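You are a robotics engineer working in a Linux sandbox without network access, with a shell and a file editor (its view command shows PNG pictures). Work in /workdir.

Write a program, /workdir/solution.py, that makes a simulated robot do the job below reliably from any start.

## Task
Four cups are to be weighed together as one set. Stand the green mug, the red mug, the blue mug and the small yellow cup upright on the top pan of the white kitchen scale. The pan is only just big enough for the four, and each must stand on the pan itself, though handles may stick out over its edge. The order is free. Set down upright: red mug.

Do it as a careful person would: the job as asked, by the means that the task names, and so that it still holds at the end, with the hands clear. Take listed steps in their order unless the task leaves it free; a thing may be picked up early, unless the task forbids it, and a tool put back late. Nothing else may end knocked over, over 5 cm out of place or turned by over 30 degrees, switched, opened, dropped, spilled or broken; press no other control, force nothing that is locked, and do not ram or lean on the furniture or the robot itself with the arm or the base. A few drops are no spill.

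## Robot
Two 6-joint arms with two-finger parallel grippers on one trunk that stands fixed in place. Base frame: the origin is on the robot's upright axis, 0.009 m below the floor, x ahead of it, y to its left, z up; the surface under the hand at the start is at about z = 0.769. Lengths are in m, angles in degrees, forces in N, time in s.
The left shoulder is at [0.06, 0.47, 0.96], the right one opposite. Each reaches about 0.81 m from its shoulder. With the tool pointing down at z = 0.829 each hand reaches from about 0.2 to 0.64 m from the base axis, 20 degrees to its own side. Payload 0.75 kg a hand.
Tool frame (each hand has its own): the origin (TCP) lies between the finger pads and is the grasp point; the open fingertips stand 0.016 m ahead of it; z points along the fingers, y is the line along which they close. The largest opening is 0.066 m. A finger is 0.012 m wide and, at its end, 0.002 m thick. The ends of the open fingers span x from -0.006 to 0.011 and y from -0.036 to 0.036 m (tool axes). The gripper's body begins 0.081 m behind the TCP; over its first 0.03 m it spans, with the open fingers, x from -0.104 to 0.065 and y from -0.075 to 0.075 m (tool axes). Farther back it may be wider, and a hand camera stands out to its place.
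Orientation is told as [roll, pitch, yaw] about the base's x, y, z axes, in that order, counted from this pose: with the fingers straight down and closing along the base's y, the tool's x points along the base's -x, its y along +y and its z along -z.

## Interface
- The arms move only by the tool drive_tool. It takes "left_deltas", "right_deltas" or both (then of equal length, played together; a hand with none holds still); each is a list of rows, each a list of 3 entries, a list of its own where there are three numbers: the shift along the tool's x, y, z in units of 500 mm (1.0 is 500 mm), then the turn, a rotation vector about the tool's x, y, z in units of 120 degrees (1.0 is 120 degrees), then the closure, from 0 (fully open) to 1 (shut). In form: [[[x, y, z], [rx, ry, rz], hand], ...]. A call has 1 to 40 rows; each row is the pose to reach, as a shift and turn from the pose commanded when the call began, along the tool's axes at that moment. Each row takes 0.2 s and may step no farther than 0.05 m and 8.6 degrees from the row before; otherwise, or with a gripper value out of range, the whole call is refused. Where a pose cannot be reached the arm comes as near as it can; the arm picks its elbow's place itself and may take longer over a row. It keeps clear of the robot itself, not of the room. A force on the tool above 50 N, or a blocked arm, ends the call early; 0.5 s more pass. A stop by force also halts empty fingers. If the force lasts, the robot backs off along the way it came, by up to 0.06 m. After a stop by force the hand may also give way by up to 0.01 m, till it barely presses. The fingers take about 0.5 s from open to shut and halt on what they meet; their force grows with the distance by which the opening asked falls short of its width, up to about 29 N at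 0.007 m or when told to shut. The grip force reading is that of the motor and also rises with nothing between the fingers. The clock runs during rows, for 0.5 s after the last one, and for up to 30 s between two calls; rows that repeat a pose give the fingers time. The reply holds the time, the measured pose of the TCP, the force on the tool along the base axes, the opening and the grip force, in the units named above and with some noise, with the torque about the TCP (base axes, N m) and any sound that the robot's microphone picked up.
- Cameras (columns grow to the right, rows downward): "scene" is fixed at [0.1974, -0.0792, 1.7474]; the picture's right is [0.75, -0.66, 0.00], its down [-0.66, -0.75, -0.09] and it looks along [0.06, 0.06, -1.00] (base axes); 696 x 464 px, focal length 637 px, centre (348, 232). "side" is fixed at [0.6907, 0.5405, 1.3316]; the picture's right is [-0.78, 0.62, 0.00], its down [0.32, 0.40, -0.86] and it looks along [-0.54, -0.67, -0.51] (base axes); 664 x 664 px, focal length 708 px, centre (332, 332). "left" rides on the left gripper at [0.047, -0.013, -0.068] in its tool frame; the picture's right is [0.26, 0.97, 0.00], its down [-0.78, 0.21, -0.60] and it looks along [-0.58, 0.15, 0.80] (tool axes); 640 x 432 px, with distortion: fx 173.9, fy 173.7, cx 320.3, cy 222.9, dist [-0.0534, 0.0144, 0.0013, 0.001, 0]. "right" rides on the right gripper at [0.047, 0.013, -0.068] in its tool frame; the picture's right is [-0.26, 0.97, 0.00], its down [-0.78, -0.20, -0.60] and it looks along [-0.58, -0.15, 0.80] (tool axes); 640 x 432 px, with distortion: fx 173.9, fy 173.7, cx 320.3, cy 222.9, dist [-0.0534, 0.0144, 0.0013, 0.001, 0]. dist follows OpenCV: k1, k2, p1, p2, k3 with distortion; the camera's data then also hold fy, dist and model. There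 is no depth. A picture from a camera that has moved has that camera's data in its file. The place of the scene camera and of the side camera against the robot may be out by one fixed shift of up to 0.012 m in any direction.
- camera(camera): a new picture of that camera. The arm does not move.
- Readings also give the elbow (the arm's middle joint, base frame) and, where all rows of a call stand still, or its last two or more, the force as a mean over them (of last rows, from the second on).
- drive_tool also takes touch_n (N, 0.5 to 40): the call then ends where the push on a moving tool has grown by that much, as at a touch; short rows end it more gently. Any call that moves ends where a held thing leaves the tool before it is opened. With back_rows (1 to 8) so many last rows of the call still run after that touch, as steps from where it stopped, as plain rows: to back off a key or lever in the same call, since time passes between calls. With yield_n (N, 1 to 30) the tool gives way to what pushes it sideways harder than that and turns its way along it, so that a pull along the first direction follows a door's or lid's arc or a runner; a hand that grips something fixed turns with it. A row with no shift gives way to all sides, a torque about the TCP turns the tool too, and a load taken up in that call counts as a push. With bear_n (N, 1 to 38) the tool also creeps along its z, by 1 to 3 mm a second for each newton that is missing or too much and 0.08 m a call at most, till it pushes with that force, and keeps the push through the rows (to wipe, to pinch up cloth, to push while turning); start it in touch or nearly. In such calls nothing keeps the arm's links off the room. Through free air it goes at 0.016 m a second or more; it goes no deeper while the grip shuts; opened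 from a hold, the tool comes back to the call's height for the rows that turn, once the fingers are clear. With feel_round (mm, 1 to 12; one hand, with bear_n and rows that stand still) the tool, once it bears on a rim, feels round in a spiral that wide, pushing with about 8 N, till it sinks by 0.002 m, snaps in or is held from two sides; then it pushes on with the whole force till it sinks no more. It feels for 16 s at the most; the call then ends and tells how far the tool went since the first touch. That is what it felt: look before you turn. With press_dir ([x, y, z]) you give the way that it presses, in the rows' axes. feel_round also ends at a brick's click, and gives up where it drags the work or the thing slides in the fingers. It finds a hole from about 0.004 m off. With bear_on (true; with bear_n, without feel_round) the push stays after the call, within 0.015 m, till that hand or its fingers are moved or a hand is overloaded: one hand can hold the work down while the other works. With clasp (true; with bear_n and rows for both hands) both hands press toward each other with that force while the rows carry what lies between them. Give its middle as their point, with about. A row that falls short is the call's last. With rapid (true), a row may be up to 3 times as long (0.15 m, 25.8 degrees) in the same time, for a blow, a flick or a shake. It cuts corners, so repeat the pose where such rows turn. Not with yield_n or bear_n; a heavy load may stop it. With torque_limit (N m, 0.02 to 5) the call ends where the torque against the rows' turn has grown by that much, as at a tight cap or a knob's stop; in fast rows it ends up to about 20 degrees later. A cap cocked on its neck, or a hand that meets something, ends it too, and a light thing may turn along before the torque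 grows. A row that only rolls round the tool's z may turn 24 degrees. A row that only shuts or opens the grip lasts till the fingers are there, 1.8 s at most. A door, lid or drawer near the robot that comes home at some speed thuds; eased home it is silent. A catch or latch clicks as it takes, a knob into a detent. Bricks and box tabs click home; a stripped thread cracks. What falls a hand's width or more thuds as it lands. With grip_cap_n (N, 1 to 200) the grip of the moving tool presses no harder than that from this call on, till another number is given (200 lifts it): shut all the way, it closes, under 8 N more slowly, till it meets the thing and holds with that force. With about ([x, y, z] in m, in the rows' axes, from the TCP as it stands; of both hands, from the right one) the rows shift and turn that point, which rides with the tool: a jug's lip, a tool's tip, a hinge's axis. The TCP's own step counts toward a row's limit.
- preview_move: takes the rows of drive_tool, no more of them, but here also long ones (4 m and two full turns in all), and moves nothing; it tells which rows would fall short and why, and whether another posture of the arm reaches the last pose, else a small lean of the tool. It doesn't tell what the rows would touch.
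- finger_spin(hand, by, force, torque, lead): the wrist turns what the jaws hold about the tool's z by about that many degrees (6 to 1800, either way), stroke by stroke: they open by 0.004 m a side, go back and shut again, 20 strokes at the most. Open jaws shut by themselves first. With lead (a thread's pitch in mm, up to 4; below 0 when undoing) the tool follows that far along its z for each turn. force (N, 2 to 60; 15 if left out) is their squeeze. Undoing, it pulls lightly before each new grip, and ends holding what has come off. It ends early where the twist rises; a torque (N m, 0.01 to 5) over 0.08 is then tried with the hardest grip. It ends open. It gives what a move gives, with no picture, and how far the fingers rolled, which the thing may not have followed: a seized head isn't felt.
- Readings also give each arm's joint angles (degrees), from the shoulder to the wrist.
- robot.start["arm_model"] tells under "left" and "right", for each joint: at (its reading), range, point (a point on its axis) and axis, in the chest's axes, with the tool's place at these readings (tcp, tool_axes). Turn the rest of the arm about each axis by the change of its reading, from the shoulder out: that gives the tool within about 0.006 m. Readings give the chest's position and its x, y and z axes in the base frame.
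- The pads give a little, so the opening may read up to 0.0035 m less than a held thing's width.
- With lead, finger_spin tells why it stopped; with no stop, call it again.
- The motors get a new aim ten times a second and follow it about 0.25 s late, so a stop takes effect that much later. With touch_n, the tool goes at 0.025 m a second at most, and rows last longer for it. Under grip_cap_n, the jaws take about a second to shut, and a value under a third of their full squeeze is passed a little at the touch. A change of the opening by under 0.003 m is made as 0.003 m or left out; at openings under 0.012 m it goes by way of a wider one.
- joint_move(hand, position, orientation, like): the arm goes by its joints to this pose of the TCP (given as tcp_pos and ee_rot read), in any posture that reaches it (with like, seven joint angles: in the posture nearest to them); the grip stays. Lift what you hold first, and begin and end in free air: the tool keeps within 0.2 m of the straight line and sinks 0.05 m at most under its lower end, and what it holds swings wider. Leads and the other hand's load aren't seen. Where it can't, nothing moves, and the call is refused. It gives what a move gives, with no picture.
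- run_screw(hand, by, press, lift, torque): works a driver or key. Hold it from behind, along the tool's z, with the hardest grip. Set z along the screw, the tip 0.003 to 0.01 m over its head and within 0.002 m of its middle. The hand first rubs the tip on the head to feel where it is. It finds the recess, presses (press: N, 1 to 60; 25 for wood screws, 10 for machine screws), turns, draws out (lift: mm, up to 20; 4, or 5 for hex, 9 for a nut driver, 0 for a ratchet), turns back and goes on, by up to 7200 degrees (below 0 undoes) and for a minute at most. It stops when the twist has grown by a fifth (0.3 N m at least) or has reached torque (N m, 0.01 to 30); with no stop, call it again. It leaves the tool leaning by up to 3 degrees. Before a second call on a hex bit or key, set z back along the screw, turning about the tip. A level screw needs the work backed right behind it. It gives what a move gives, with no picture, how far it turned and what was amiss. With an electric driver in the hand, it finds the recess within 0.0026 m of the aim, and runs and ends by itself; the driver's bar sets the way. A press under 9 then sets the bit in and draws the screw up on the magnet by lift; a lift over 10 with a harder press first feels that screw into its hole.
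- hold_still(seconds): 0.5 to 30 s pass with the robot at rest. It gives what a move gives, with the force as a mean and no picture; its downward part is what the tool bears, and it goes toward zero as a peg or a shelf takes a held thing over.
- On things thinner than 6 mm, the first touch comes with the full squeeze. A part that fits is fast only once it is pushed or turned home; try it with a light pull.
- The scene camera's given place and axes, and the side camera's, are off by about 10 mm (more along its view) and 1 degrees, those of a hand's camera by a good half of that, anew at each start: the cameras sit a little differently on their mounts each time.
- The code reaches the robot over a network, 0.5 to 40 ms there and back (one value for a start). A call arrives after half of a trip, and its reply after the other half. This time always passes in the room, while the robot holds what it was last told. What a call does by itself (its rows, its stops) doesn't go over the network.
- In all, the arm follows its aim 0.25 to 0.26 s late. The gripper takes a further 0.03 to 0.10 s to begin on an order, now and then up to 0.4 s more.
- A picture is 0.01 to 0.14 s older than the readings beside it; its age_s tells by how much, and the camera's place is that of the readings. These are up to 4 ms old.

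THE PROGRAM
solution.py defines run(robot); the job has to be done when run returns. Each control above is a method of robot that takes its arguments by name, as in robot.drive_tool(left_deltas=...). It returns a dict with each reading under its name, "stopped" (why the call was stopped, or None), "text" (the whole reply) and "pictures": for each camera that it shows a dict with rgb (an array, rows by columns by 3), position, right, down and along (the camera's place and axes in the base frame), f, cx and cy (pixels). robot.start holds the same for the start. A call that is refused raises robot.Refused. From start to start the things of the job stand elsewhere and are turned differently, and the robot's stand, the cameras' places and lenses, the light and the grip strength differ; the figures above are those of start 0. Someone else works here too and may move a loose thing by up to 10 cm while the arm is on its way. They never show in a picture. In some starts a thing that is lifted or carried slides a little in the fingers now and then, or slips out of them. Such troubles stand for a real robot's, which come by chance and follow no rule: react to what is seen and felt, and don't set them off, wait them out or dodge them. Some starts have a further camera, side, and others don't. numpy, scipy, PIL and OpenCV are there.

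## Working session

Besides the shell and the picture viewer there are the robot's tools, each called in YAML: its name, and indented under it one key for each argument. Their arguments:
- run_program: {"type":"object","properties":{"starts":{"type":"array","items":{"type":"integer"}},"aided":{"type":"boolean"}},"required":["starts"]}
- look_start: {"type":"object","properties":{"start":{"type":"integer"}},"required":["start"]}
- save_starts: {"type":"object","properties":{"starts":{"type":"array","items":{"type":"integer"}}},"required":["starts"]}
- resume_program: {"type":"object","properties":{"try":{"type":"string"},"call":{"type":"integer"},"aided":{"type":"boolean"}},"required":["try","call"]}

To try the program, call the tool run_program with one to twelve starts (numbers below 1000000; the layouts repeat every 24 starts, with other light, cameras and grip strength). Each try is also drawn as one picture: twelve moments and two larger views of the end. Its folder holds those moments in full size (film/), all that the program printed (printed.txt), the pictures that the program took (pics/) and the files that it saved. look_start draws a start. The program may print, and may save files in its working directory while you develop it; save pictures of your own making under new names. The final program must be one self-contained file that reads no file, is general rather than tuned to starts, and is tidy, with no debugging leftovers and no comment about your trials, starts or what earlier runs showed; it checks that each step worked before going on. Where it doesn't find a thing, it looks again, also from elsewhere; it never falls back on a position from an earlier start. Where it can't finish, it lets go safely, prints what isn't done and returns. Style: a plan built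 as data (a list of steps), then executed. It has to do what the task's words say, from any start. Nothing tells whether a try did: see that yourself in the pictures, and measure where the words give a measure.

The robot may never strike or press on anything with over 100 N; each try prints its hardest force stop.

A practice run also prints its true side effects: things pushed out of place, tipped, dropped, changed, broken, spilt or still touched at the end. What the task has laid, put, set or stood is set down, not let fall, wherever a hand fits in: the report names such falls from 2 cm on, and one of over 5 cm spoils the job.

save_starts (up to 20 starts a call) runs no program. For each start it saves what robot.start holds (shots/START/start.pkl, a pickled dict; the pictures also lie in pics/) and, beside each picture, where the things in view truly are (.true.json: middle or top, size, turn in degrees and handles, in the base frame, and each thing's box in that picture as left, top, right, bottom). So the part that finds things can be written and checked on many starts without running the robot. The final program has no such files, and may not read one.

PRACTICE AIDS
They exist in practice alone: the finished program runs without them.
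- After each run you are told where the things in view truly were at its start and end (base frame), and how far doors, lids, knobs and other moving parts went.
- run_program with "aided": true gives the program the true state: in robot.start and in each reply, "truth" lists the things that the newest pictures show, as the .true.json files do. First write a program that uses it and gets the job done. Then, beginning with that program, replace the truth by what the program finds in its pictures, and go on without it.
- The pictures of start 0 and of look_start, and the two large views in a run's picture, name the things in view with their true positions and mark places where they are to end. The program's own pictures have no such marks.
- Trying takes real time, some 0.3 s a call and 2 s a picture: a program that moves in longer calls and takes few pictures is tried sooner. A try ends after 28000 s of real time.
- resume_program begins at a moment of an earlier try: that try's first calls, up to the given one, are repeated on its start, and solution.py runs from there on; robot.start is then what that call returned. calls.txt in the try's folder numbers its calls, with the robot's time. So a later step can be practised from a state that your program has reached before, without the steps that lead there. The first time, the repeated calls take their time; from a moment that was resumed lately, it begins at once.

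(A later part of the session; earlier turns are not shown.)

```bash
cd /workdir; mkdir -p dev; cat > dev/summ.py <<'E'
import pickle, json, glob, numpy as np
for s in range(40):
    d=pickle.load(open(f'shots/{s}/start.pkl','rb'))
    th={}
    for f in glob.glob(f'shots/{s}/pics/*.true.json'):
        for t in json.load(open(f))['things']:
            key=(t['name'],tuple(t.get('centre',t.get('top'))))
            th[key]=t
    print('==',s,list(d['pictures'].keys()),'L',d['left_tcp_pos'],'R',d['right_tcp_pos'],'scene',d['pictures']['scene']['position'],d['pictures']['scene']['rgb'].shape, d['pictures']['scene']['f'])
    for k,t in sorted(th.items()):
        if any(w in t['name'] for w in ['mug','cup','pan']) or t['name']=='kitchen scale':
            print('   ',t['name'],k[1],t.get('size'),t.get('yaw'),t.get('foot_top_z'),t.get('handles'))
    print('    others',[k[0] for k,t in sorted(th.items()) if not any(w in t['name'] for w in ['mug','cup','scale'])])
E
python3 dev/summ.py
```

```text
== 0 ['scene', 'right', 'left', 'side'] L [0.3449, 0.0808, 1.0256] R [0.3647, -0.2053, 1.0457] scene [ 0.1974 -0.0792  1.7474] (464, 696, 3) 637.4
    kitchen scale (0.489, -0.054, 0.781) [0.17, 0.22, 0.018] 5.0 [0.772, 0.79] None
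    kitchen scale pan (0.487, -0.036, 0.79) [0.146, 0.14] 5.0 None None
    mug (0.314, 0.17, 0.817) [0.116, 0.078, 0.095] 95.0 [0.769, 0.864] [[0.309, 0.223, 0.825]]
    mug (0.355, -0.304, 0.817) [0.116, 0.078, 0.095] -85.0 [0.769, 0.864] [[0.36, -0.357, 0.825]]
    rinsing mug (0.342, -0.155, 0.817) [0.116, 0.078, 0.095] -85.0 [0.769, 0.864] [[0.347, -0.208, 0.825]]
    weighing cup (0.325, -0.025, 0.794) [0.074, 0.072, 0.05] 3.0 [0.769, 0.82] None
    others ['cutting mat', 'green bowl', 'plastic lump', 'white bowl']
== 1 ['scene', 'right', 'left', 'side'] L [0.2861, -0.0451, 0.9576] R [0.3026, -0.3848, 0.9832] scene [ 0.3396 -0.7439  1.6982] (464, 696, 3) 496.6
    kitchen scale (0.56, -0.64, 0.771) [0.17, 0.22, 0.018] -49.0 [0.762, 0.78] None
    kitchen scale pan (0.573, -0.628, 0.78) [0.146, 0.14] -49.0 None None
    mug (0.278, -0.68, 0.807) [0.116, 0.078, 0.095] -139.0 [0.759, 0.854] [[0.238, -0.715, 0.815]]
    mug (0.637, -0.367, 0.807) [0.116, 0.078, 0.095] 41.0 [0.759, 0.854] [[0.677, -0.332, 0.815]]
    rinsing mug (0.391, -0.581, 0.807) [0.116, 0.078, 0.095] -139.0 [0.759, 0.854] [[0.351, -0.616, 0.815]]
    weighing cup (0.534, -0.442, 0.784) [0.074, 0.072, 0.05] 41.0 [0.759, 0.81] None
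    others []
== 2 ['scene', 'right', 'left', 'side'] L [0.278, 0.0837, 1.0752] R [0.3702, -0.1956, 1.035] scene [-8.0000e-04  2.7600e-02  2.0424e+00] (464, 696, 3) 637.4
    kitchen scale (0.441, -0.024, 0.764) [0.17, 0.22, 0.018] 7.0 [0.755, 0.773] None
    kitchen scale pan (0.439, -0.007, 0.773) [0.146, 0.14] 7.0 None None
    mug (0.253, 0.171, 0.799) [0.116, 0.078, 0.095] -173.0 [0.752, 0.847] [[0.2, 0.165, 0.807]]
    mug (0.316, -0.279, 0.799) [0.116, 0.078, 0.095] -83.0 [0.752, 0.847] [[0.322, -0.332, 0.807]]
    rinsing mug (0.268, -0.11, 0.799) [0.116, 0.078, 0.095] -82.0 [0.752, 0.847] [[0.276, -0.163, 0.807]]
    weighing cup (0.279, 0.026, 0.777) [0.074, 0.072, 0.05] -83.0 [0.752, 0.802] None
    others ['ball-ended modelling tool', 'ceramic tile', 'cutting mat', 'green bowl', 'plastic lump']
== 3 ['scene', 'right', 'left', 'side'] L [0.3299, 0.1283, 1.0126] R [0.3724, -0.1904, 1.0238] scene [0.0319 0.1871 1.6673] (464, 696, 3) 504.9
    kitchen scale (0.428, -0.022, 0.766) [0.17, 0.22, 0.018] 6.0 [0.757, 0.775] None
    kitchen scale pan (0.426, -0.004, 0.775) [0.146, 0.14] 6.0 None None
    mug (0.247, 0.197, 0.801) [0.116, 0.078, 0.095] 96.0 [0.754, 0.849] [[0.241, 0.251, 0.809]]
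    mug (0.3, -0.276, 0.801) [0.116, 0.078, 0.095] -84.0 [0.754, 0.849] [[0.306, -0.329, 0.809]]
    rinsing mug (0.292, -0.134, 0.801) [0.116, 0.078, 0.095] -83.0 [0.754, 0.849] [[0.299, -0.187, 0.809]]
    weighing cup (0.266, 0.03, 0.779) [0.074, 0.072, 0.05] -84.0 [0.754, 0.804] None
    others ['ball-ended modelling tool', 'ceramic tile', 'cutting mat', 'green bowl', 'plastic lump', 'white bowl']
== 4 ['scene', 'right', 'left', 'side'] L [0.2862, 0.0489, 1.0609] R [0.3699, -0.2672, 1.0063] scene [-0.0591 -0.2231  2.0681] (464, 696, 3) 637.4
    kitchen scale (0.439, -0.05, 0.774) [0.17, 0.22, 0.018] 1.0 [0.765, 0.783] None
    kitchen scale pan (0.439, -0.032, 0.783) [0.146, 0.14] 1.0 None None
    mug (0.262, 0.163, 0.809) [0.116, 0.078, 0.095] -87.0 [0.762, 0.857] [[0.264, 0.109, 0.817]]
    mug (0.263, -0.334, 0.809) [0.116, 0.078, 0.095] -88.0 [0.762, 0.857] [[0.265, -0.388, 0.817]]
    rinsing mug (0.286, -0.142, 0.809) [0.116, 0.078, 0.095] -89.0 [0.762, 0.857] [[0.287, -0.195, 0.817]]
    weighing cup (0.283, 0.016, 0.787) [0.074, 0.072, 0.05] -89.0 [0.762, 0.812] None
    others ['ball-ended modelling tool', 'ceramic tile', 'cutting mat', 'green bowl', 'plastic lump', 'probe thermometer', 'thermometer button', 'white bowl', 'wooden modelling stick']
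== 5 ['scene', 'right', 'left', 'side'] L [0.3531, 0.0201, 1.0084] R [0.3506, -0.4279, 1.0283] scene [-0.0383  0.0648  1.6806] (464, 696, 3) 492.3
    kitchen scale (0.387, -0.134, 0.764) [0.17, 0.22, 0.018] -7.0 [0.755, 0.773] None
    kitchen scale pan (0.389, -0.116, 0.773) [0.146, 0.14] -7.0 None None
    mug (0.226, -0.356, 0.799) [0.116, 0.078, 0.095] -98.0 [0.752, 0.847] [[0.218, -0.409, 0.807]]
    mug (0.26, 0.12, 0.799) [0.116, 0.078, 0.095] 83.0 [0.752, 0.847] [[0.266, 0.173, 0.807]]
    rinsing mug (0.223, -0.204, 0.799) [0.116, 0.078, 0.095] -97.0 [0.752, 0.847] [[0.217, -0.257, 0.807]]
    weighing cup (0.241, -0.047, 0.777) [0.074, 0.072, 0.05] -97.0 [0.752, 0.802] None
    others ['ball-ended modelling tool', 'ceramic tile', 'cutting mat', 'green bowl', 'plastic lump', 'plastic roller', 'probe thermometer', 'thermometer button', 'white bowl']
== 6 ['scene', 'right', 'left', 'side'] L [0.3529, 0.0361, 1.0191] R [0.4377, -0.3318, 1.0332] scene [ 0.1475 -0.0915  1.7423] (464, 696, 3) 637.4
    kitchen scale (0.476, -0.106, 0.776) [0.17, 0.22, 0.018] 2.0 [0.767, 0.785] None
    kitchen scale pan (0.475, -0.088, 0.785) [0.146, 0.14] 2.0 None None
    mug (0.313, 0.127, 0.812) [0.116, 0.078, 0.095] 92.0 [0.764, 0.859] [[0.312, 0.181, 0.82]]
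    mug (0.328, -0.348, 0.812) [0.116, 0.078, 0.095] -88.0 [0.764, 0.859] [[0.33, -0.402, 0.82]]
    rinsing mug (0.323, -0.198, 0.812) [0.116, 0.078, 0.095] -88.0 [0.764, 0.859] [[0.325, -0.252, 0.82]]
    weighing cup (0.311, -0.085, 0.79) [0.074, 0.072, 0.05] -89.0 [0.764, 0.815] None
    others ['ball-ended modelling tool', 'ceramic tile', 'cutting mat', 'green bowl', 'plastic lump', 'probe thermometer', 'white bowl', 'wooden modelling stick']
== 7 ['scene', 'right', 'left', 'side'] L [0.3197, 0.4799, 1.0037] R [0.353, 0.0123, 0.9578] scene [0.4162 0.6117 1.7744] (464, 696, 3) 637.4
    kitchen scale (0.554, 0.651, 0.771) [0.17, 0.22, 0.018] 50.0 [0.762, 0.78] None
    kitchen scale pan (0.54, 0.662, 0.78) [0.146, 0.14] 50.0 None None
    mug (0.259, 0.656, 0.807) [0.116, 0.078, 0.095] -40.0 [0.759, 0.854] [[0.3, 0.622, 0.815]]
    mug (0.638, 0.38, 0.807) [0.116, 0.078, 0.095] -40.0 [0.759, 0.854] [[0.679, 0.346, 0.815]]
    rinsing mug (0.522, 0.475, 0.807) [0.116, 0.078, 0.095] -40.0 [0.759, 0.854] [[0.564, 0.441, 0.815]]
    weighing cup (0.401, 0.576, 0.785) [0.074, 0.072, 0.05] -40.0 [0.759, 0.81] None
    others []
== 8 ['scene', 'right', 'left', 'side'] L [0.3167, 0.1589, 1.0863] R [0.3365, -0.1078, 0.9684] scene [-0.0138 -0.0108  1.6387] (464, 696, 3) 591.9
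    kitchen scale (0.458, 0.014, 0.78) [0.17, 0.22, 0.018] 1.0 [0.771, 0.789] None
    kitchen scale pan (0.458, 0.032, 0.789) [0.146, 0.14] 1.0 None None
    mug (0.3, 0.25, 0.816) [0.116, 0.078, 0.095] 91.0 [0.768, 0.863] [[0.299, 0.303, 0.824]]
    mug (0.306, -0.226, 0.816) [0.116, 0.078, 0.095] -89.0 [0.768, 0.863] [[0.307, -0.28, 0.824]]
    rinsing mug (0.304, -0.076, 0.816) [0.116, 0.078, 0.095] -89.0 [0.768, 0.863] [[0.305, -0.13, 0.824]]
    weighing cup (0.29, 0.135, 0.794) [0.074, 0.072, 0.05] 1.0 [0.768, 0.819] None
    others ['ball-ended modelling tool', 'ceramic tile', 'cutting mat', 'green bowl', 'plastic lump', 'white bowl']
== 9 ['scene', 'right', 'left', 'side'] L [0.3543, -0.0071, 0.9577] R [0.4089, -0.4147, 1.0506] scene [ 0.1323 -0.052   2.0946] (464, 696, 3) 637.4
    kitchen scale (0.495, -0.169, 0.772) [0.17, 0.22, 0.018] 5.0 [0.763, 0.781] None
    kitchen scale pan (0.493, -0.151, 0.781) [0.146, 0.14] 5.0 None None
    mug (0.319, 0.054, 0.807) [0.116, 0.078, 0.095] 95.0 [0.76, 0.855] [[0.314, 0.108, 0.815]]
    mug (0.362, -0.42, 0.807) [0.116, 0.078, 0.095] -85.0 [0.76, 0.855] [[0.367, -0.473, 0.815]]
    rinsing mug (0.347, -0.289, 0.807) [0.116, 0.078, 0.095] -83.0 [0.76, 0.855] [[0.353, -0.343, 0.815]]
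    weighing cup (0.334, -0.113, 0.785) [0.074, 0.072, 0.05] -85.0 [0.76, 0.81] None
    others ['ball-ended modelling tool', 'ceramic tile', 'checked tea towel', 'cutting mat', 'green bowl', 'plastic lump', 'white bowl']
== 10 ['scene', 'right', 'left', 'side'] L [0.3187, 0.1542, 1.0565] R [0.262, -0.1252, 1.0898] scene [ 0.4586 -0.0871  1.6842] (464, 696, 3) 499.7
    kitchen scale (0.519, 0.013, 0.781) [0.17, 0.22, 0.018] 5.0 [0.772, 0.79] None
    kitchen scale pan (0.517, 0.031, 0.79) [0.146, 0.14] 5.0 None None
    mug (0.343, 0.236, 0.816) [0.116, 0.078, 0.095] 95.0 [0.769, 0.864] [[0.339, 0.29, 0.824]]
    mug (0.379, -0.213, 0.816) [0.116, 0.078, 0.095] -174.0 [0.769, 0.864] [[0.326, -0.218, 0.824]]
    rinsing mug (0.372, -0.088, 0.816) [0.116, 0.078, 0.095] -85.0 [0.769, 0.864] [[0.377, -0.141, 0.824]]
    weighing cup (0.33, 0.081, 0.794) [0.074, 0.072, 0.05] 5.0 [0.769, 0.819] None
    others []
== 11 ['scene', 'right', 'left', 'side'] L [0.387, 0.1578, 0.9669] R [0.2773, -0.0857, 1.0515] scene [ 0.2211 -0.1918  2.0515] (464, 696, 3) 637.4
    kitchen scale (0.513, 0.02, 0.779) [0.17, 0.22, 0.018] 7.0 [0.77, 0.788] None
    kitchen scale pan (0.511, 0.037, 0.788) [0.146, 0.14] 7.0 None None
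    mug (0.331, 0.237, 0.815) [0.116, 0.078, 0.095] 97.0 [0.767, 0.862] [[0.324, 0.29, 0.823]]
    mug (0.388, -0.235, 0.815) [0.116, 0.078, 0.095] -83.0 [0.767, 0.862] [[0.394, -0.288, 0.823]]
    rinsing mug (0.358, -0.056, 0.815) [0.116, 0.078, 0.095] 97.0 [0.767, 0.862] [[0.351, -0.002, 0.823]]
    weighing cup (0.348, 0.09, 0.792) [0.074, 0.072, 0.05] -172.0 [0.767, 0.818] None
    others ['cutting mat', 'green bowl', 'plastic lump', 'white bowl']
== 12 ['scene', 'right', 'left', 'side'] L [0.3811, 0.1713, 0.9949] R [0.2686, -0.11, 1.0772] scene [-0.0444 -0.0917  2.0152] (464, 696, 3) 637.4
    kitchen scale (0.45, -0.001, 0.778) [0.17, 0.22, 0.018] -3.0 [0.769, 0.787] None
    kitchen scale pan (0.451, 0.017, 0.787) [0.146, 0.14] -3.0 None None
    mug (0.282, -0.23, 0.813) [0.116, 0.078, 0.095] -93.0 [0.766, 0.861] [[0.279, -0.284, 0.821]]
    mug (0.303, 0.246, 0.813) [0.116, 0.078, 0.095] -3.0 [0.766, 0.861] [[0.357, 0.244, 0.821]]
    rinsing mug (0.29, -0.08, 0.813) [0.116, 0.078, 0.095] -93.0 [0.766, 0.861] [[0.287, -0.134, 0.821]]
    weighing cup (0.297, 0.11, 0.791) [0.074, 0.072, 0.05] 176.0 [0.766, 0.816] None
    others ['checked tea towel', 'cutting mat', 'green bowl', 'plastic lump', 'plastic roller', 'white bowl']
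== 13 ['scene', 'right', 'left', 'side'] L [0.3075, 0.1768, 1.0865] R [0.3319, -0.1236, 0.9916] scene [ 0.4751 -0.1689  1.661 ] (464, 696, 3) 520.8
    kitchen scale (0.499, -0.006, 0.779) [0.17, 0.22, 0.018] -5.0 [0.77, 0.788] None
    kitchen scale pan (0.5, 0.012, 0.788) [0.146, 0.14] -5.0 None None
    mug (0.322, -0.229, 0.814) [0.116, 0.078, 0.095] -95.0 [0.767, 0.862] [[0.317, -0.282, 0.822]]
    mug (0.367, 0.245, 0.814) [0.116, 0.078, 0.095] 85.0 [0.767, 0.862] [[0.372, 0.298, 0.822]]
    rinsing mug (0.336, -0.079, 0.814) [0.116, 0.078, 0.095] -95.0 [0.767, 0.862] [[0.331, -0.133, 0.822]]
    weighing cup (0.365, 0.069, 0.792) [0.074, 0.072, 0.05] 173.0 [0.767, 0.817] None
    others ['cutting mat', 'green bowl', 'plastic lump']
== 14 ['scene', 'right', 'left', 'side'] L [0.3396, 0.1002, 1.0431] R [0.421, -0.2942, 0.9878] scene [ 0.1602 -0.1481  1.7279] (464, 696, 3) 637.4
    kitchen scale (0.433, -0.067, 0.773) [0.17, 0.22, 0.018] 0.0 [0.764, 0.782] None
    kitchen scale pan (0.433, -0.049, 0.782) [0.146, 0.14] 0.0 None None
    mug (0.278, 0.17, 0.808) [0.116, 0.078, 0.095] 90.0 [0.761, 0.856] [[0.277, 0.224, 0.816]]
    mug (0.279, -0.306, 0.808) [0.116, 0.078, 0.095] -90.0 [0.761, 0.856] [[0.279, -0.359, 0.816]]
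    rinsing mug (0.278, -0.156, 0.808) [0.116, 0.078, 0.095] -90.0 [0.761, 0.856] [[0.279, -0.209, 0.816]]
    weighing cup (0.289, 0.02, 0.786) [0.074, 0.072, 0.05] -179.0 [0.761, 0.811] None
    others ['ball-ended modelling tool', 'ceramic tile', 'cutting mat', 'green bowl', 'plastic lump', 'probe thermometer', 'sanding block', 'white bowl', 'wooden modelling stick']
== 15 ['scene', 'right', 'left', 'side'] L [0.3079, 0.1755, 1.0682] R [0.3438, -0.0832, 1.0056] scene [0.6194 0.0989 2.0051] (464, 696, 3) 637.4
    kitchen scale (0.505, 0.025, 0.779) [0.17, 0.22, 0.018] -4.0 [0.77, 0.788] None
    kitchen scale pan (0.507, 0.043, 0.788) [0.146, 0.14] -4.0 None None
    mug (0.334, -0.202, 0.814) [0.116, 0.078, 0.095] -94.0 [0.767, 0.862] [[0.331, -0.255, 0.822]]
    mug (0.361, 0.239, 0.814) [0.116, 0.078, 0.095] -3.0 [0.767, 0.862] [[0.415, 0.236, 0.822]]
    rinsing mug (0.345, -0.052, 0.814) [0.116, 0.078, 0.095] -94.0 [0.767, 0.862] [[0.341, -0.106, 0.822]]
    weighing cup (0.355, 0.105, 0.792) [0.074, 0.072, 0.05] -94.0 [0.767, 0.817] None
    others ['cutting mat', 'green bowl', 'plastic lump']
== 16 ['scene', 'right', 'left', 'side'] L [0.3386, 0.1021, 1.0132] R [0.3117, -0.1688, 1.0748] scene [ 0.1955 -0.1884  1.7408] (464, 696, 3) 444.4
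    kitchen scale (0.44, -0.003, 0.77) [0.17, 0.22, 0.018] 6.0 [0.761, 0.779] None
    kitchen scale pan (0.439, 0.015, 0.779) [0.146, 0.14] 6.0 None None
    mug (0.262, 0.217, 0.805) [0.116, 0.078, 0.095] 96.0 [0.758, 0.853] [[0.256, 0.271, 0.813]]
    mug (0.307, -0.316, 0.805) [0.116, 0.078, 0.095] 97.0 [0.758, 0.853] [[0.3, -0.262, 0.813]]
    rinsing mug (0.295, -0.107, 0.805) [0.116, 0.078, 0.095] -84.0 [0.758, 0.853] [[0.301, -0.16, 0.813]]
    weighing cup (0.279, 0.05, 0.783) [0.074, 0.072, 0.05] -84.0 [0.758, 0.808] None
    others ['cutting mat', 'green bowl', 'plastic lump', 'white bowl']
== 17 ['scene', 'right', 'left', 'side'] L [0.3434, 0.0855, 1.0036] R [0.3311, -0.2563, 1.0772] scene [ 0.0359 -0.079   1.7114] (464, 696, 3) 637.4
    kitchen scale (0.462, -0.088, 0.772) [0.17, 0.22, 0.018] 3.0 [0.763, 0.781] None
    kitchen scale pan (0.461, -0.07, 0.781) [0.146, 0.14] 3.0 None None
    mug (0.294, 0.141, 0.807) [0.116, 0.078, 0.095] 93.0 [0.76, 0.855] [[0.291, 0.194, 0.815]]
    mug (0.321, -0.334, 0.807) [0.116, 0.078, 0.095] -87.0 [0.76, 0.855] [[0.324, -0.388, 0.815]]
    rinsing mug (0.313, -0.185, 0.807) [0.116, 0.078, 0.095] -87.0 [0.76, 0.855] [[0.316, -0.238, 0.815]]
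    weighing cup (0.303, -0.054, 0.785) [0.074, 0.072, 0.05] -175.0 [0.76, 0.81] None
    others ['cutting mat', 'green bowl', 'plastic lump', 'white bowl']
== 18 ['scene', 'right', 'left', 'side'] L [0.2799, 0.0752, 1.074] R [0.3172, -0.1569, 1.0739] scene [ 0.0657 -0.0884  1.6706] (464, 696, 3) 612.8
    kitchen scale (0.456, -0.019, 0.769) [0.17, 0.22, 0.018] -1.0 [0.76, 0.778] None
    kitchen scale pan (0.457, -0.001, 0.778) [0.146, 0.14] -1.0 None None
    mug (0.295, -0.253, 0.804) [0.116, 0.078, 0.095] -91.0 [0.757, 0.852] [[0.294, -0.306, 0.812]]
    mug (0.308, 0.167, 0.804) [0.116, 0.078, 0.095] -91.0 [0.757, 0.852] [[0.307, 0.114, 0.812]]
    rinsing mug (0.299, -0.103, 0.804) [0.116, 0.078, 0.095] -91.0 [0.757, 0.852] [[0.298, -0.156, 0.812]]
    weighing cup (0.303, 0.055, 0.782) [0.074, 0.072, 0.05] -91.0 [0.757, 0.807] None
    others ['cutting mat', 'green bowl']
== 19 ['scene', 'right', 'left', 'side'] L [0.2876, -0.0308, 0.9609] R [0.3151, -0.406, 1.0736] scene [ 0.6297 -0.5264  1.7748] (464, 696, 3) 637.4
< truncated lines 154-167 >
...modelling tool', 'ceramic tile', 'checked tea towel', 'cutting mat', 'green bowl', 'plastic lump', 'plastic roller', 'white bowl', 'wooden modelling stick']
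== 21 ['scene', 'right', 'left', 'side'] L [0.3838, 0.4165, 1.0437] R [0.3532, 0.0166, 0.9622] scene [0.7447 0.4969 1.7216] (464, 696, 3) 515.7
    kitchen scale (0.607, 0.66, 0.776) [0.17, 0.22, 0.018] 52.0 [0.767, 0.785] None
    kitchen scale pan (0.593, 0.671, 0.785) [0.146, 0.14] 52.0 None None
    mug (0.324, 0.685, 0.811) [0.116, 0.078, 0.095] 142.0 [0.764, 0.859] [[0.282, 0.719, 0.819]]
    mug (0.697, 0.391, 0.811) [0.116, 0.078, 0.095] -38.0 [0.764, 0.859] [[0.74, 0.357, 0.819]]
    rinsing mug (0.542, 0.476, 0.811) [0.116, 0.078, 0.095] 141.0 [0.764, 0.859] [[0.501, 0.51, 0.819]]
    weighing cup (0.456, 0.581, 0.789) [0.074, 0.072, 0.05] -38.0 [0.764, 0.814] None
    others []
== 22 ['scene', 'right', 'left', 'side'] L [0.2867, -0.0386, 0.9619] R [0.3833, -0.4178, 1.0228] scene [ 0.6717 -0.359   1.7319] (464, 696, 3) 634.0
    kitchen scale (0.553, -0.681, 0.776) [0.17, 0.22, 0.018] -51.0 [0.767, 0.785] None
    kitchen scale pan (0.567, -0.67, 0.785) [0.146, 0.14] -51.0 None None
    mug (0.27, -0.708, 0.811) [0.116, 0.078, 0.095] -141.0 [0.764, 0.859] [[0.228, -0.741, 0.819]]
    mug (0.634, -0.416, 0.811) [0.116, 0.078, 0.095] 127.0 [0.764, 0.859] [[0.602, -0.373, 0.819]]
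    rinsing mug (0.37, -0.603, 0.811) [0.116, 0.078, 0.095] -141.0 [0.764, 0.859] [[0.329, -0.637, 0.819]]
    weighing cup (0.511, -0.516, 0.789) [0.074, 0.072, 0.05] -141.0 [0.764, 0.814] None
    others []
== 23 ['scene', 'right', 'left', 'side'] L [0.3549, 0.2213, 1.0059] R [0.392, -0.1443, 0.9537] scene [0.132  0.0417 1.6914] (464, 696, 3) 524.5
    kitchen scale (0.432, 0.027, 0.766) [0.17, 0.22, 0.018] 5.0 [0.757, 0.775] None
    kitchen scale pan (0.43, 0.045, 0.775) [0.146, 0.14] 5.0 None None
    mug (0.258, 0.251, 0.801) [0.116, 0.078, 0.095] 95.0 [0.754, 0.849] [[0.253, 0.305, 0.809]]
    mug (0.314, -0.221, 0.801) [0.116, 0.078, 0.095] -84.0 [0.754, 0.849] [[0.319, -0.275, 0.809]]
    rinsing mug (0.284, -0.073, 0.801) [0.116, 0.078, 0.095] -85.0 [0.754, 0.849] [[0.289, -0.127, 0.809]]
    weighing cup (0.271, 0.084, 0.779) [0.074, 0.072, 0.05] -85.0 [0.754, 0.804] None
    others ['ball-ended modelling tool', 'ceramic tile', 'checked tea towel', 'cutting mat', 'green bowl', 'plastic lump', 'plastic roller', 'thermometer button', 'white bowl']
== 24 ['scene', 'right', 'left', 'side'] L [0.3473, 0.0687, 0.9692] R [0.3805, -0.2436, 1.0427] scene [ 0.1182 -0.1141  1.7293] (464, 696, 3) 637.4
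    kitchen scale (0.489, -0.053, 0.781) [0.17, 0.22, 0.018] 5.0 [0.772, 0.79] None
    kitchen scale pan (0.487, -0.035, 0.79) [0.146, 0.14] 5.0 None None
    mug (0.314, 0.17, 0.817) [0.116, 0.078, 0.095] 95.0 [0.769, 0.864] [[0.309, 0.224, 0.825]]
    mug (0.355, -0.304, 0.817) [0.116, 0.078, 0.095] -85.0 [0.769, 0.864] [[0.36, -0.357, 0.825]]
    rinsing mug (0.342, -0.154, 0.817) [0.116, 0.078, 0.095] -85.0 [0.769, 0.864] [[0.347, -0.208, 0.825]]
    weighing cup (0.325, -0.024, 0.794) [0.074, 0.072, 0.05] 3.0 [0.769, 0.82] None
    others ['ball-ended modelling tool', 'ceramic tile', 'cutting mat', 'green bowl', 'plastic lump', 'white bowl']
== 25 ['scene', 'right', 'left', 'side'] L [0.3536, -0.0088, 0.958] R [0.3821, -0.4135, 0.998] scene [ 0.3497 -0.721   1.745 ] (464, 696, 3) 519.2
    kitchen scale (0.56, -0.64, 0.771) [0.17, 0.22, 0.018] -49.0 [0.762, 0.78] None
    kitchen scale pan (0.573, -0.628, 0.78) [0.146, 0.14] -49.0 None None
    mug (0.278, -0.68, 0.807) [0.116, 0.078, 0.095] -139.0 [0.759, 0.854] [[0.238, -0.715, 0.815]]
    mug (0.637, -0.367, 0.807) [0.116, 0.078, 0.095] 41.0 [0.759, 0.854] [[0.677, -0.332, 0.815]]
    rinsing mug (0.391, -0.581, 0.807) [0.116, 0.078, 0.095] -139.0 [0.759, 0.854] [[0.351, -0.616, 0.815]]
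    weighing cup (0.534, -0.442, 0.784) [0.074, 0.072, 0.05] 41.0 [0.759, 0.81] None
    others []
== 26 ['scene', 'right', 'left', 'side'] L [0.3391, 0.103, 1.0265] R [0.3835, -0.1666, 0.9809] scene [ 0.0947 -0.0847  1.7081] (464, 696, 3) 637.4
    kitchen scale (0.441, -0.024, 0.764) [0.17, 0.22, 0.018] 7.0 [0.755, 0.773] None
    kitchen scale pan (0.439, -0.007, 0.773) [0.146, 0.14] 7.0 None None
    mug (0.253, 0.171, 0.799) [0.116, 0.078, 0.095] -173.0 [0.752, 0.847] [[0.2, 0.165, 0.807]]
    mug (0.316, -0.279, 0.799) [0.116, 0.078, 0.095] -83.0 [0.752, 0.847] [[0.322, -0.332, 0.807]]
    rinsing mug (0.268, -0.11, 0.799) [0.116, 0.078, 0.095] -82.0 [0.752, 0.847] [[0.276, -0.163, 0.807]]
    weighing cup (0.279, 0.026, 0.777) [0.074, 0.072, 0.05] -83.0 [0.752, 0.802] None
    others ['ball-ended modelling tool', 'ceramic tile', 'cutting mat', 'green bowl', 'plastic lump', 'white bowl', 'wooden modelling stick']
== 27 ['scene', 'right', 'left', 'side'] L [0.3442, 0.0813, 1.0001] R [0.36, -0.2126, 1.0111] scene [ 0.1811 -0.0753  1.7314] (464, 696, 3) 637.4
    kitchen scale (0.428, -0.022, 0.766) [0.17, 0.22, 0.018] 6.0 [0.757, 0.775] None
    kitchen scale pan (0.426, -0.004, 0.775) [0.146, 0.14] 6.0 None None
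    mug (0.247, 0.197, 0.801) [0.116, 0.078, 0.095] 96.0 [0.754, 0.849] [[0.241, 0.251, 0.809]]
    mug (0.3, -0.276, 0.801) [0.116, 0.078, 0.095] -84.0 [0.754, 0.849] [[0.306, -0.329, 0.809]]
    rinsing mug (0.292, -0.134, 0.801) [0.116, 0.078, 0.095] -83.0 [0.754, 0.849] [[0.299, -0.187, 0.809]]
    weighing cup (0.266, 0.03, 0.779) [0.074, 0.072, 0.05] -84.0 [0.754, 0.804] None
    others ['ball-ended modelling tool', 'ceramic tile', 'cutting mat', 'green bowl', 'plastic lump', 'plastic roller', 'white bowl']
== 28 ['scene', 'right', 'left', 'side'] L [0.3363, 0.1124, 1.0464] R [0.3928, -0.2793, 1.0095] scene [0.2748 0.0126 1.7673] (464, 696, 3) 637.4
    kitchen scale (0.439, -0.05, 0.774) [0.17, 0.22, 0.018] 1.0 [0.765, 0.783] None
    kitchen scale pan (0.439, -0.032, 0.783) [0.146, 0.14] 1.0 None None
    mug (0.262, 0.163, 0.809) [0.116, 0.078, 0.095] -87.0 [0.762, 0.857] [[0.264, 0.109, 0.817]]
    mug (0.263, -0.334, 0.809) [0.116, 0.078, 0.095] -88.0 [0.762, 0.857] [[0.265, -0.388, 0.817]]
    rinsing mug (0.286, -0.142, 0.809) [0.116, 0.078, 0.095] -89.0 [0.762, 0.857] [[0.287, -0.195, 0.817]]
    weighing cup (0.283, 0.016, 0.787) [0.074, 0.072, 0.05] -89.0 [0.762, 0.812] None
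    others ['ball-ended modelling tool', 'ceramic tile', 'cutting mat', 'green bowl', 'plastic lump', 'probe thermometer', 'thermometer button', 'white bowl', 'wooden modelling stick']
== 29 ['scene', 'right', 'left', 'side'] L [0.2895, 0.0151, 1.0358] R [0.3585, -0.4166, 1.0207] scene [ 0.024  -0.1833  1.7182] (464, 696, 3) 593.9
    kitchen scale (0.387, -0.134, 0.764) [0.17, 0.22, 0.018] -7.0 [0.755, 0.773] None
    kitchen scale pan (0.389, -0.116, 0.773) [0.146, 0.14] -7.0 None None
    mug (0.226, -0.356, 0.799) [0.116, 0.078, 0.095] -98.0 [0.752, 0.847] [[0.218, -0.409, 0.807]]
    mug (0.26, 0.12, 0.799) [0.116, 0.078, 0.095] 83.0 [0.752, 0.847] [[0.266, 0.173, 0.807]]
    rinsing mug (0.223, -0.204, 0.799) [0.116, 0.078, 0.095] -97.0 [0.752, 0.847] [[0.217, -0.257, 0.807]]
    weighing cup (0.241, -0.047, 0.777) [0.074, 0.072, 0.05] -97.0 [0.752, 0.802] None
    others ['ball-ended modelling tool', 'ceramic tile', 'cutting mat', 'green bowl', 'plastic lump', 'probe thermometer', 'thermometer button', 'white bowl', 'wooden modelling stick']
== 30 ['scene', 'right', 'left', 'side'] L [0.3526, 0.032, 0.9952] R [0.4292, -0.4057, 1.0647] scene [ 0.2208 -0.211   1.7493] (464, 696, 3) 476.1
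    kitchen scale (0.476, -0.106, 0.776) [0.17, 0.22, 0.018] 2.0 [0.767, 0.785] None
    kitchen scale pan (0.475, -0.088, 0.785) [0.146, 0.14] 2.0 None None
    mug (0.313, 0.127, 0.812) [0.116, 0.078, 0.095] 92.0 [0.764, 0.859] [[0.312, 0.181, 0.82]]
    mug (0.328, -0.348, 0.812) [0.116, 0.078, 0.095] -88.0 [0.764, 0.859] [[0.33, -0.402, 0.82]]
    rinsing mug (0.323, -0.198, 0.812) [0.116, 0.078, 0.095] -88.0 [0.764, 0.859] [[0.325, -0.252, 0.82]]
    weighing cup (0.311, -0.085, 0.79) [0.074, 0.072, 0.05] -89.0 [0.764, 0.815] None
    others ['ball-ended modelling tool', 'ceramic tile', 'cutting mat', 'green bowl', 'plastic lump', 'probe thermometer', 'white bowl']
== 31 ['scene', 'right', 'left', 'side'] L [0.2908, 0.3438, 1.0344] R [0.2875, 0.0275, 0.9582] scene [0.5359 0.3842 1.757 ] (464, 696, 3) 536.4
    kitchen scale pan (0.54, 0.662, 0.78) [0.146, 0.14] 50.0 None None
    mug (0.259, 0.656, 0.807) [0.116, 0.078, 0.095] -40.0 [0.759, 0.854] [[0.3, 0.622, 0.815]]
    mug (0.638, 0.38, 0.807) [0.116, 0.078, 0.095] -40.0 [0.759, 0.854] [[0.679, 0.346, 0.815]]
    rinsing mug (0.522, 0.475, 0.807) [0.116, 0.078, 0.095] -40.0 [0.759, 0.854] [[0.564, 0.441, 0.815]]
    weighing cup (0.401, 0.576, 0.785) [0.074, 0.072, 0.05] -40.0 [0.759, 0.81] None
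    others []
== 32 ['scene', 'right', 'left', 'side'] L [0.2605, 0.1288, 1.0967] R [0.3352, -0.1126, 1.0152] scene [ 0.3025 -0.1056  2.0455] (464, 696, 3) 637.4
    kitchen scale (0.458, 0.014, 0.78) [0.17, 0.22, 0.018] 1.0 [0.771, 0.789] None
    kitchen scale pan (0.458, 0.032, 0.789) [0.146, 0.14] 1.0 None None
    mug (0.3, 0.25, 0.816) [0.116, 0.078, 0.095] 91.0 [0.768, 0.863] [[0.299, 0.303, 0.824]]
    mug (0.306, -0.226, 0.816) [0.116, 0.078, 0.095] -89.0 [0.768, 0.863] [[0.307, -0.28, 0.824]]
    rinsing mug (0.304, -0.076, 0.816) [0.116, 0.078, 0.095] -89.0 [0.768, 0.863] [[0.305, -0.13, 0.824]]
    weighing cup (0.29, 0.135, 0.794) [0.074, 0.072, 0.05] 1.0 [0.768, 0.819] None
    others ['ball-ended modelling tool', 'cutting mat', 'green bowl', 'plastic lump']
== 33 ['scene', 'right', 'left', 'side'] L [0.3539, 0.008, 0.9582] R [0.3669, -0.469, 1.0193] scene [ 0.1298 -0.1623  1.7401] (464, 696, 3) 636.6
    kitchen scale (0.495, -0.169, 0.772) [0.17, 0.22, 0.018] 5.0 [0.763, 0.781] None
    kitchen scale pan (0.493, -0.151, 0.781) [0.146, 0.14] 5.0 None None
    mug (0.319, 0.054, 0.807) [0.116, 0.078, 0.095] 95.0 [0.76, 0.855] [[0.314, 0.108, 0.815]]
    mug (0.362, -0.42, 0.807) [0.116, 0.078, 0.095] -85.0 [0.76, 0.855] [[0.367, -0.473, 0.815]]
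    rinsing mug (0.347, -0.289, 0.807) [0.116, 0.078, 0.095] -83.0 [0.76, 0.855] [[0.353, -0.343, 0.815]]
    weighing cup (0.334, -0.113, 0.785) [0.074, 0.072, 0.05] -85.0 [0.76, 0.81] None
    others ['ceramic tile', 'checked tea towel', 'cutting mat', 'green bowl', 'plastic lump', 'probe thermometer', 'white bowl']
== 34 ['scene', 'right', 'left', 'side'] L [0.3077, 0.1762, 1.0855] R [0.3408, -0.0961, 1.0227] scene [ 0.6667 -0.0146  2.0007] (464, 696, 3) 637.4
    kitchen scale (0.519, 0.013, 0.781) [0.17, 0.22, 0.018] 5.0 [0.772, 0.79] None
    kitchen scale pan (0.517, 0.031, 0.79) [0.146, 0.14] 5.0 None None
    mug (0.343, 0.236, 0.816) [0.116, 0.078, 0.095] 95.0 [0.769, 0.864] [[0.339, 0.29, 0.824]]
    mug (0.379, -0.213, 0.816) [0.116, 0.078, 0.095] -174.0 [0.769, 0.864] [[0.326, -0.218, 0.824]]
    rinsing mug (0.372, -0.088, 0.816) [0.116, 0.078, 0.095] -85.0 [0.769, 0.864] [[0.377, -0.141, 0.824]]
    weighing cup (0.33, 0.081, 0.794) [0.074, 0.072, 0.05] 5.0 [0.769, 0.819] None
    others ['cutting mat', 'green bowl', 'plastic lump']
== 35 ['scene', 'right', 'left', 'side'] L [0.3716, 0.1921, 1.0303] R [0.3191, -0.1545, 1.0597] scene [ 0.3245 -0.1498  1.71  ] (464, 696, 3) 507.4
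    kitchen scale (0.513, 0.02, 0.779) [0.17, 0.22, 0.018] 7.0 [0.77, 0.788] None
    kitchen scale pan (0.511, 0.037, 0.788) [0.146, 0.14] 7.0 None None
    mug (0.331, 0.237, 0.815) [0.116, 0.078, 0.095] 97.0 [0.767, 0.862] [[0.324, 0.29, 0.823]]
    mug (0.388, -0.235, 0.815) [0.116, 0.078, 0.095] -83.0 [0.767, 0.862] [[0.394, -0.288, 0.823]]
    rinsing mug (0.358, -0.056, 0.815) [0.116, 0.078, 0.095] 97.0 [0.767, 0.862] [[0.351, -0.002, 0.823]]
    weighing cup (0.348, 0.09, 0.792) [0.074, 0.072, 0.05] -172.0 [0.767, 0.818] None
    others ['cutting mat', 'plastic lump', 'white bowl']
== 36 ['scene', 'right', 'left', 'side'] L [0.3264, 0.1379, 0.9911] R [0.2698, -0.1068, 1.0798] scene [0.1701 0.037  1.7079] (464, 696, 3) 581.1
    kitchen scale (0.45, -0.001, 0.778) [0.17, 0.22, 0.018] -3.0 [0.769, 0.787] None
    kitchen scale pan (0.451, 0.017, 0.787) [0.146, 0.14] -3.0 None None
    mug (0.282, -0.23, 0.813) [0.116, 0.078, 0.095] -93.0 [0.766, 0.861] [[0.279, -0.284, 0.821]]
    mug (0.303, 0.246, 0.813) [0.116, 0.078, 0.095] -3.0 [0.766, 0.861] [[0.357, 0.244, 0.821]]
    rinsing mug (0.29, -0.08, 0.813) [0.116, 0.078, 0.095] -93.0 [0.766, 0.861] [[0.287, -0.134, 0.821]]
    weighing cup (0.297, 0.11, 0.791) [0.074, 0.072, 0.05] 176.0 [0.766, 0.816] None
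    others ['cutting mat', 'green bowl', 'plastic lump', 'white bowl']
== 37 ['scene', 'right', 'left', 'side'] L [0.3202, 0.1523, 1.0412] R [0.3771, -0.1804, 0.9911] scene [ 0.0728 -0.0325  1.6477] (464, 696, 3) 564.2
    kitchen scale (0.499, -0.006, 0.779) [0.17, 0.22, 0.018] -5.0 [0.77, 0.788] None
    kitchen scale pan (0.5, 0.012, 0.788) [0.146, 0.14] -5.0 None None
    mug (0.322, -0.229, 0.814) [0.116, 0.078, 0.095] -95.0 [0.767, 0.862] [[0.317, -0.282, 0.822]]
    mug (0.366, 0.245, 0.814) [0.116, 0.078, 0.095] 85.0 [0.767, 0.862] [[0.371, 0.299, 0.822]]
    rinsing mug (0.336, -0.079, 0.814) [0.116, 0.078, 0.095] -95.0 [0.767, 0.862] [[0.331, -0.133, 0.822]]
    weighing cup (0.365, 0.069, 0.792) [0.074, 0.072, 0.05] 173.0 [0.767, 0.817] None
    others ['ball-ended modelling tool', 'ceramic tile', 'cutting mat', 'green bowl', 'plastic lump']
== 38 ['scene', 'right', 'left', 'side'] L [0.3493, 0.0524, 0.9598] R [0.3452, -0.2364, 1.0374] scene [ 0.1381 -0.0299  1.7277] (464, 696, 3) 565.8
    kitchen scale (0.433, -0.067, 0.773) [0.17, 0.22, 0.018] 0.0 [0.764, 0.782] None
    kitchen scale pan (0.433, -0.049, 0.782) [0.146, 0.14] 0.0 None None
    mug (0.278, 0.17, 0.808) [0.116, 0.078, 0.095] 90.0 [0.761, 0.856] [[0.277, 0.224, 0.816]]
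    mug (0.279, -0.306, 0.808) [0.116, 0.078, 0.095] -90.0 [0.761, 0.856] [[0.279, -0.359, 0.816]]
    rinsing mug (0.278, -0.156, 0.808) [0.116, 0.078, 0.095] -90.0 [0.761, 0.856] [[0.279, -0.209, 0.816]]
    weighing cup (0.289, 0.02, 0.786) [0.074, 0.072, 0.05] -179.0 [0.761, 0.811] None
    others ['ball-ended modelling tool', 'ceramic tile', 'cutting mat', 'green bowl', 'plastic lump', 'plastic roller', 'white bowl']
== 39 ['scene', 'right', 'left', 'side'] L [0.3023, 0.1852, 1.0962] R [0.3329, -0.1207, 1.0295] scene [0.8887 0.3755 1.822 ] (464, 696, 3) 637.4
    kitchen scale (0.505, 0.025, 0.779) [0.17, 0.22, 0.018] -4.0 [0.77, 0.788] None
    kitchen scale pan (0.507, 0.043, 0.788) [0.146, 0.14] -4.0 None None
    mug (0.334, -0.202, 0.814) [0.116, 0.078, 0.095] -94.0 [0.767, 0.862] [[0.331, -0.255, 0.822]]
    mug (0.361, 0.239, 0.814) [0.116, 0.078, 0.095] -3.0 [0.767, 0.862] [[0.415, 0.236, 0.822]]
    rinsing mug (0.345, -0.052, 0.814) [0.116, 0.078, 0.095] -94.0 [0.767, 0.862] [[0.341, -0.106, 0.822]]
    weighing cup (0.355, 0.105, 0.792) [0.074, 0.072, 0.05] -94.0 [0.767, 0.817] None
    others ['cutting mat', 'green bowl']
```

```bash
cd /workdir; cat > dev/mont.py <<'E'
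import pickle, numpy as np, cv2, sys
for k in range(2):
    ims=[]
    for s in range(k*12,k*12+12):
        d=pickle.load(open(f'shots/{s}/start.pkl','rb'))
        im=cv2.resize(d['pictures']['scene']['rgb'][:,:,::-1].copy(),(600,400))
        cv2.putText(im,str(s),(5,25),0,0.9,(0,255,255),2)
        ims.append(im)
    cv2.imwrite(f'dev/m{k}.png',np.vstack([np.hstack(ims[i*3:i*3+3]) for i in range(4)]))
E
python3 dev/mont.py
```

```text
(no output)
```

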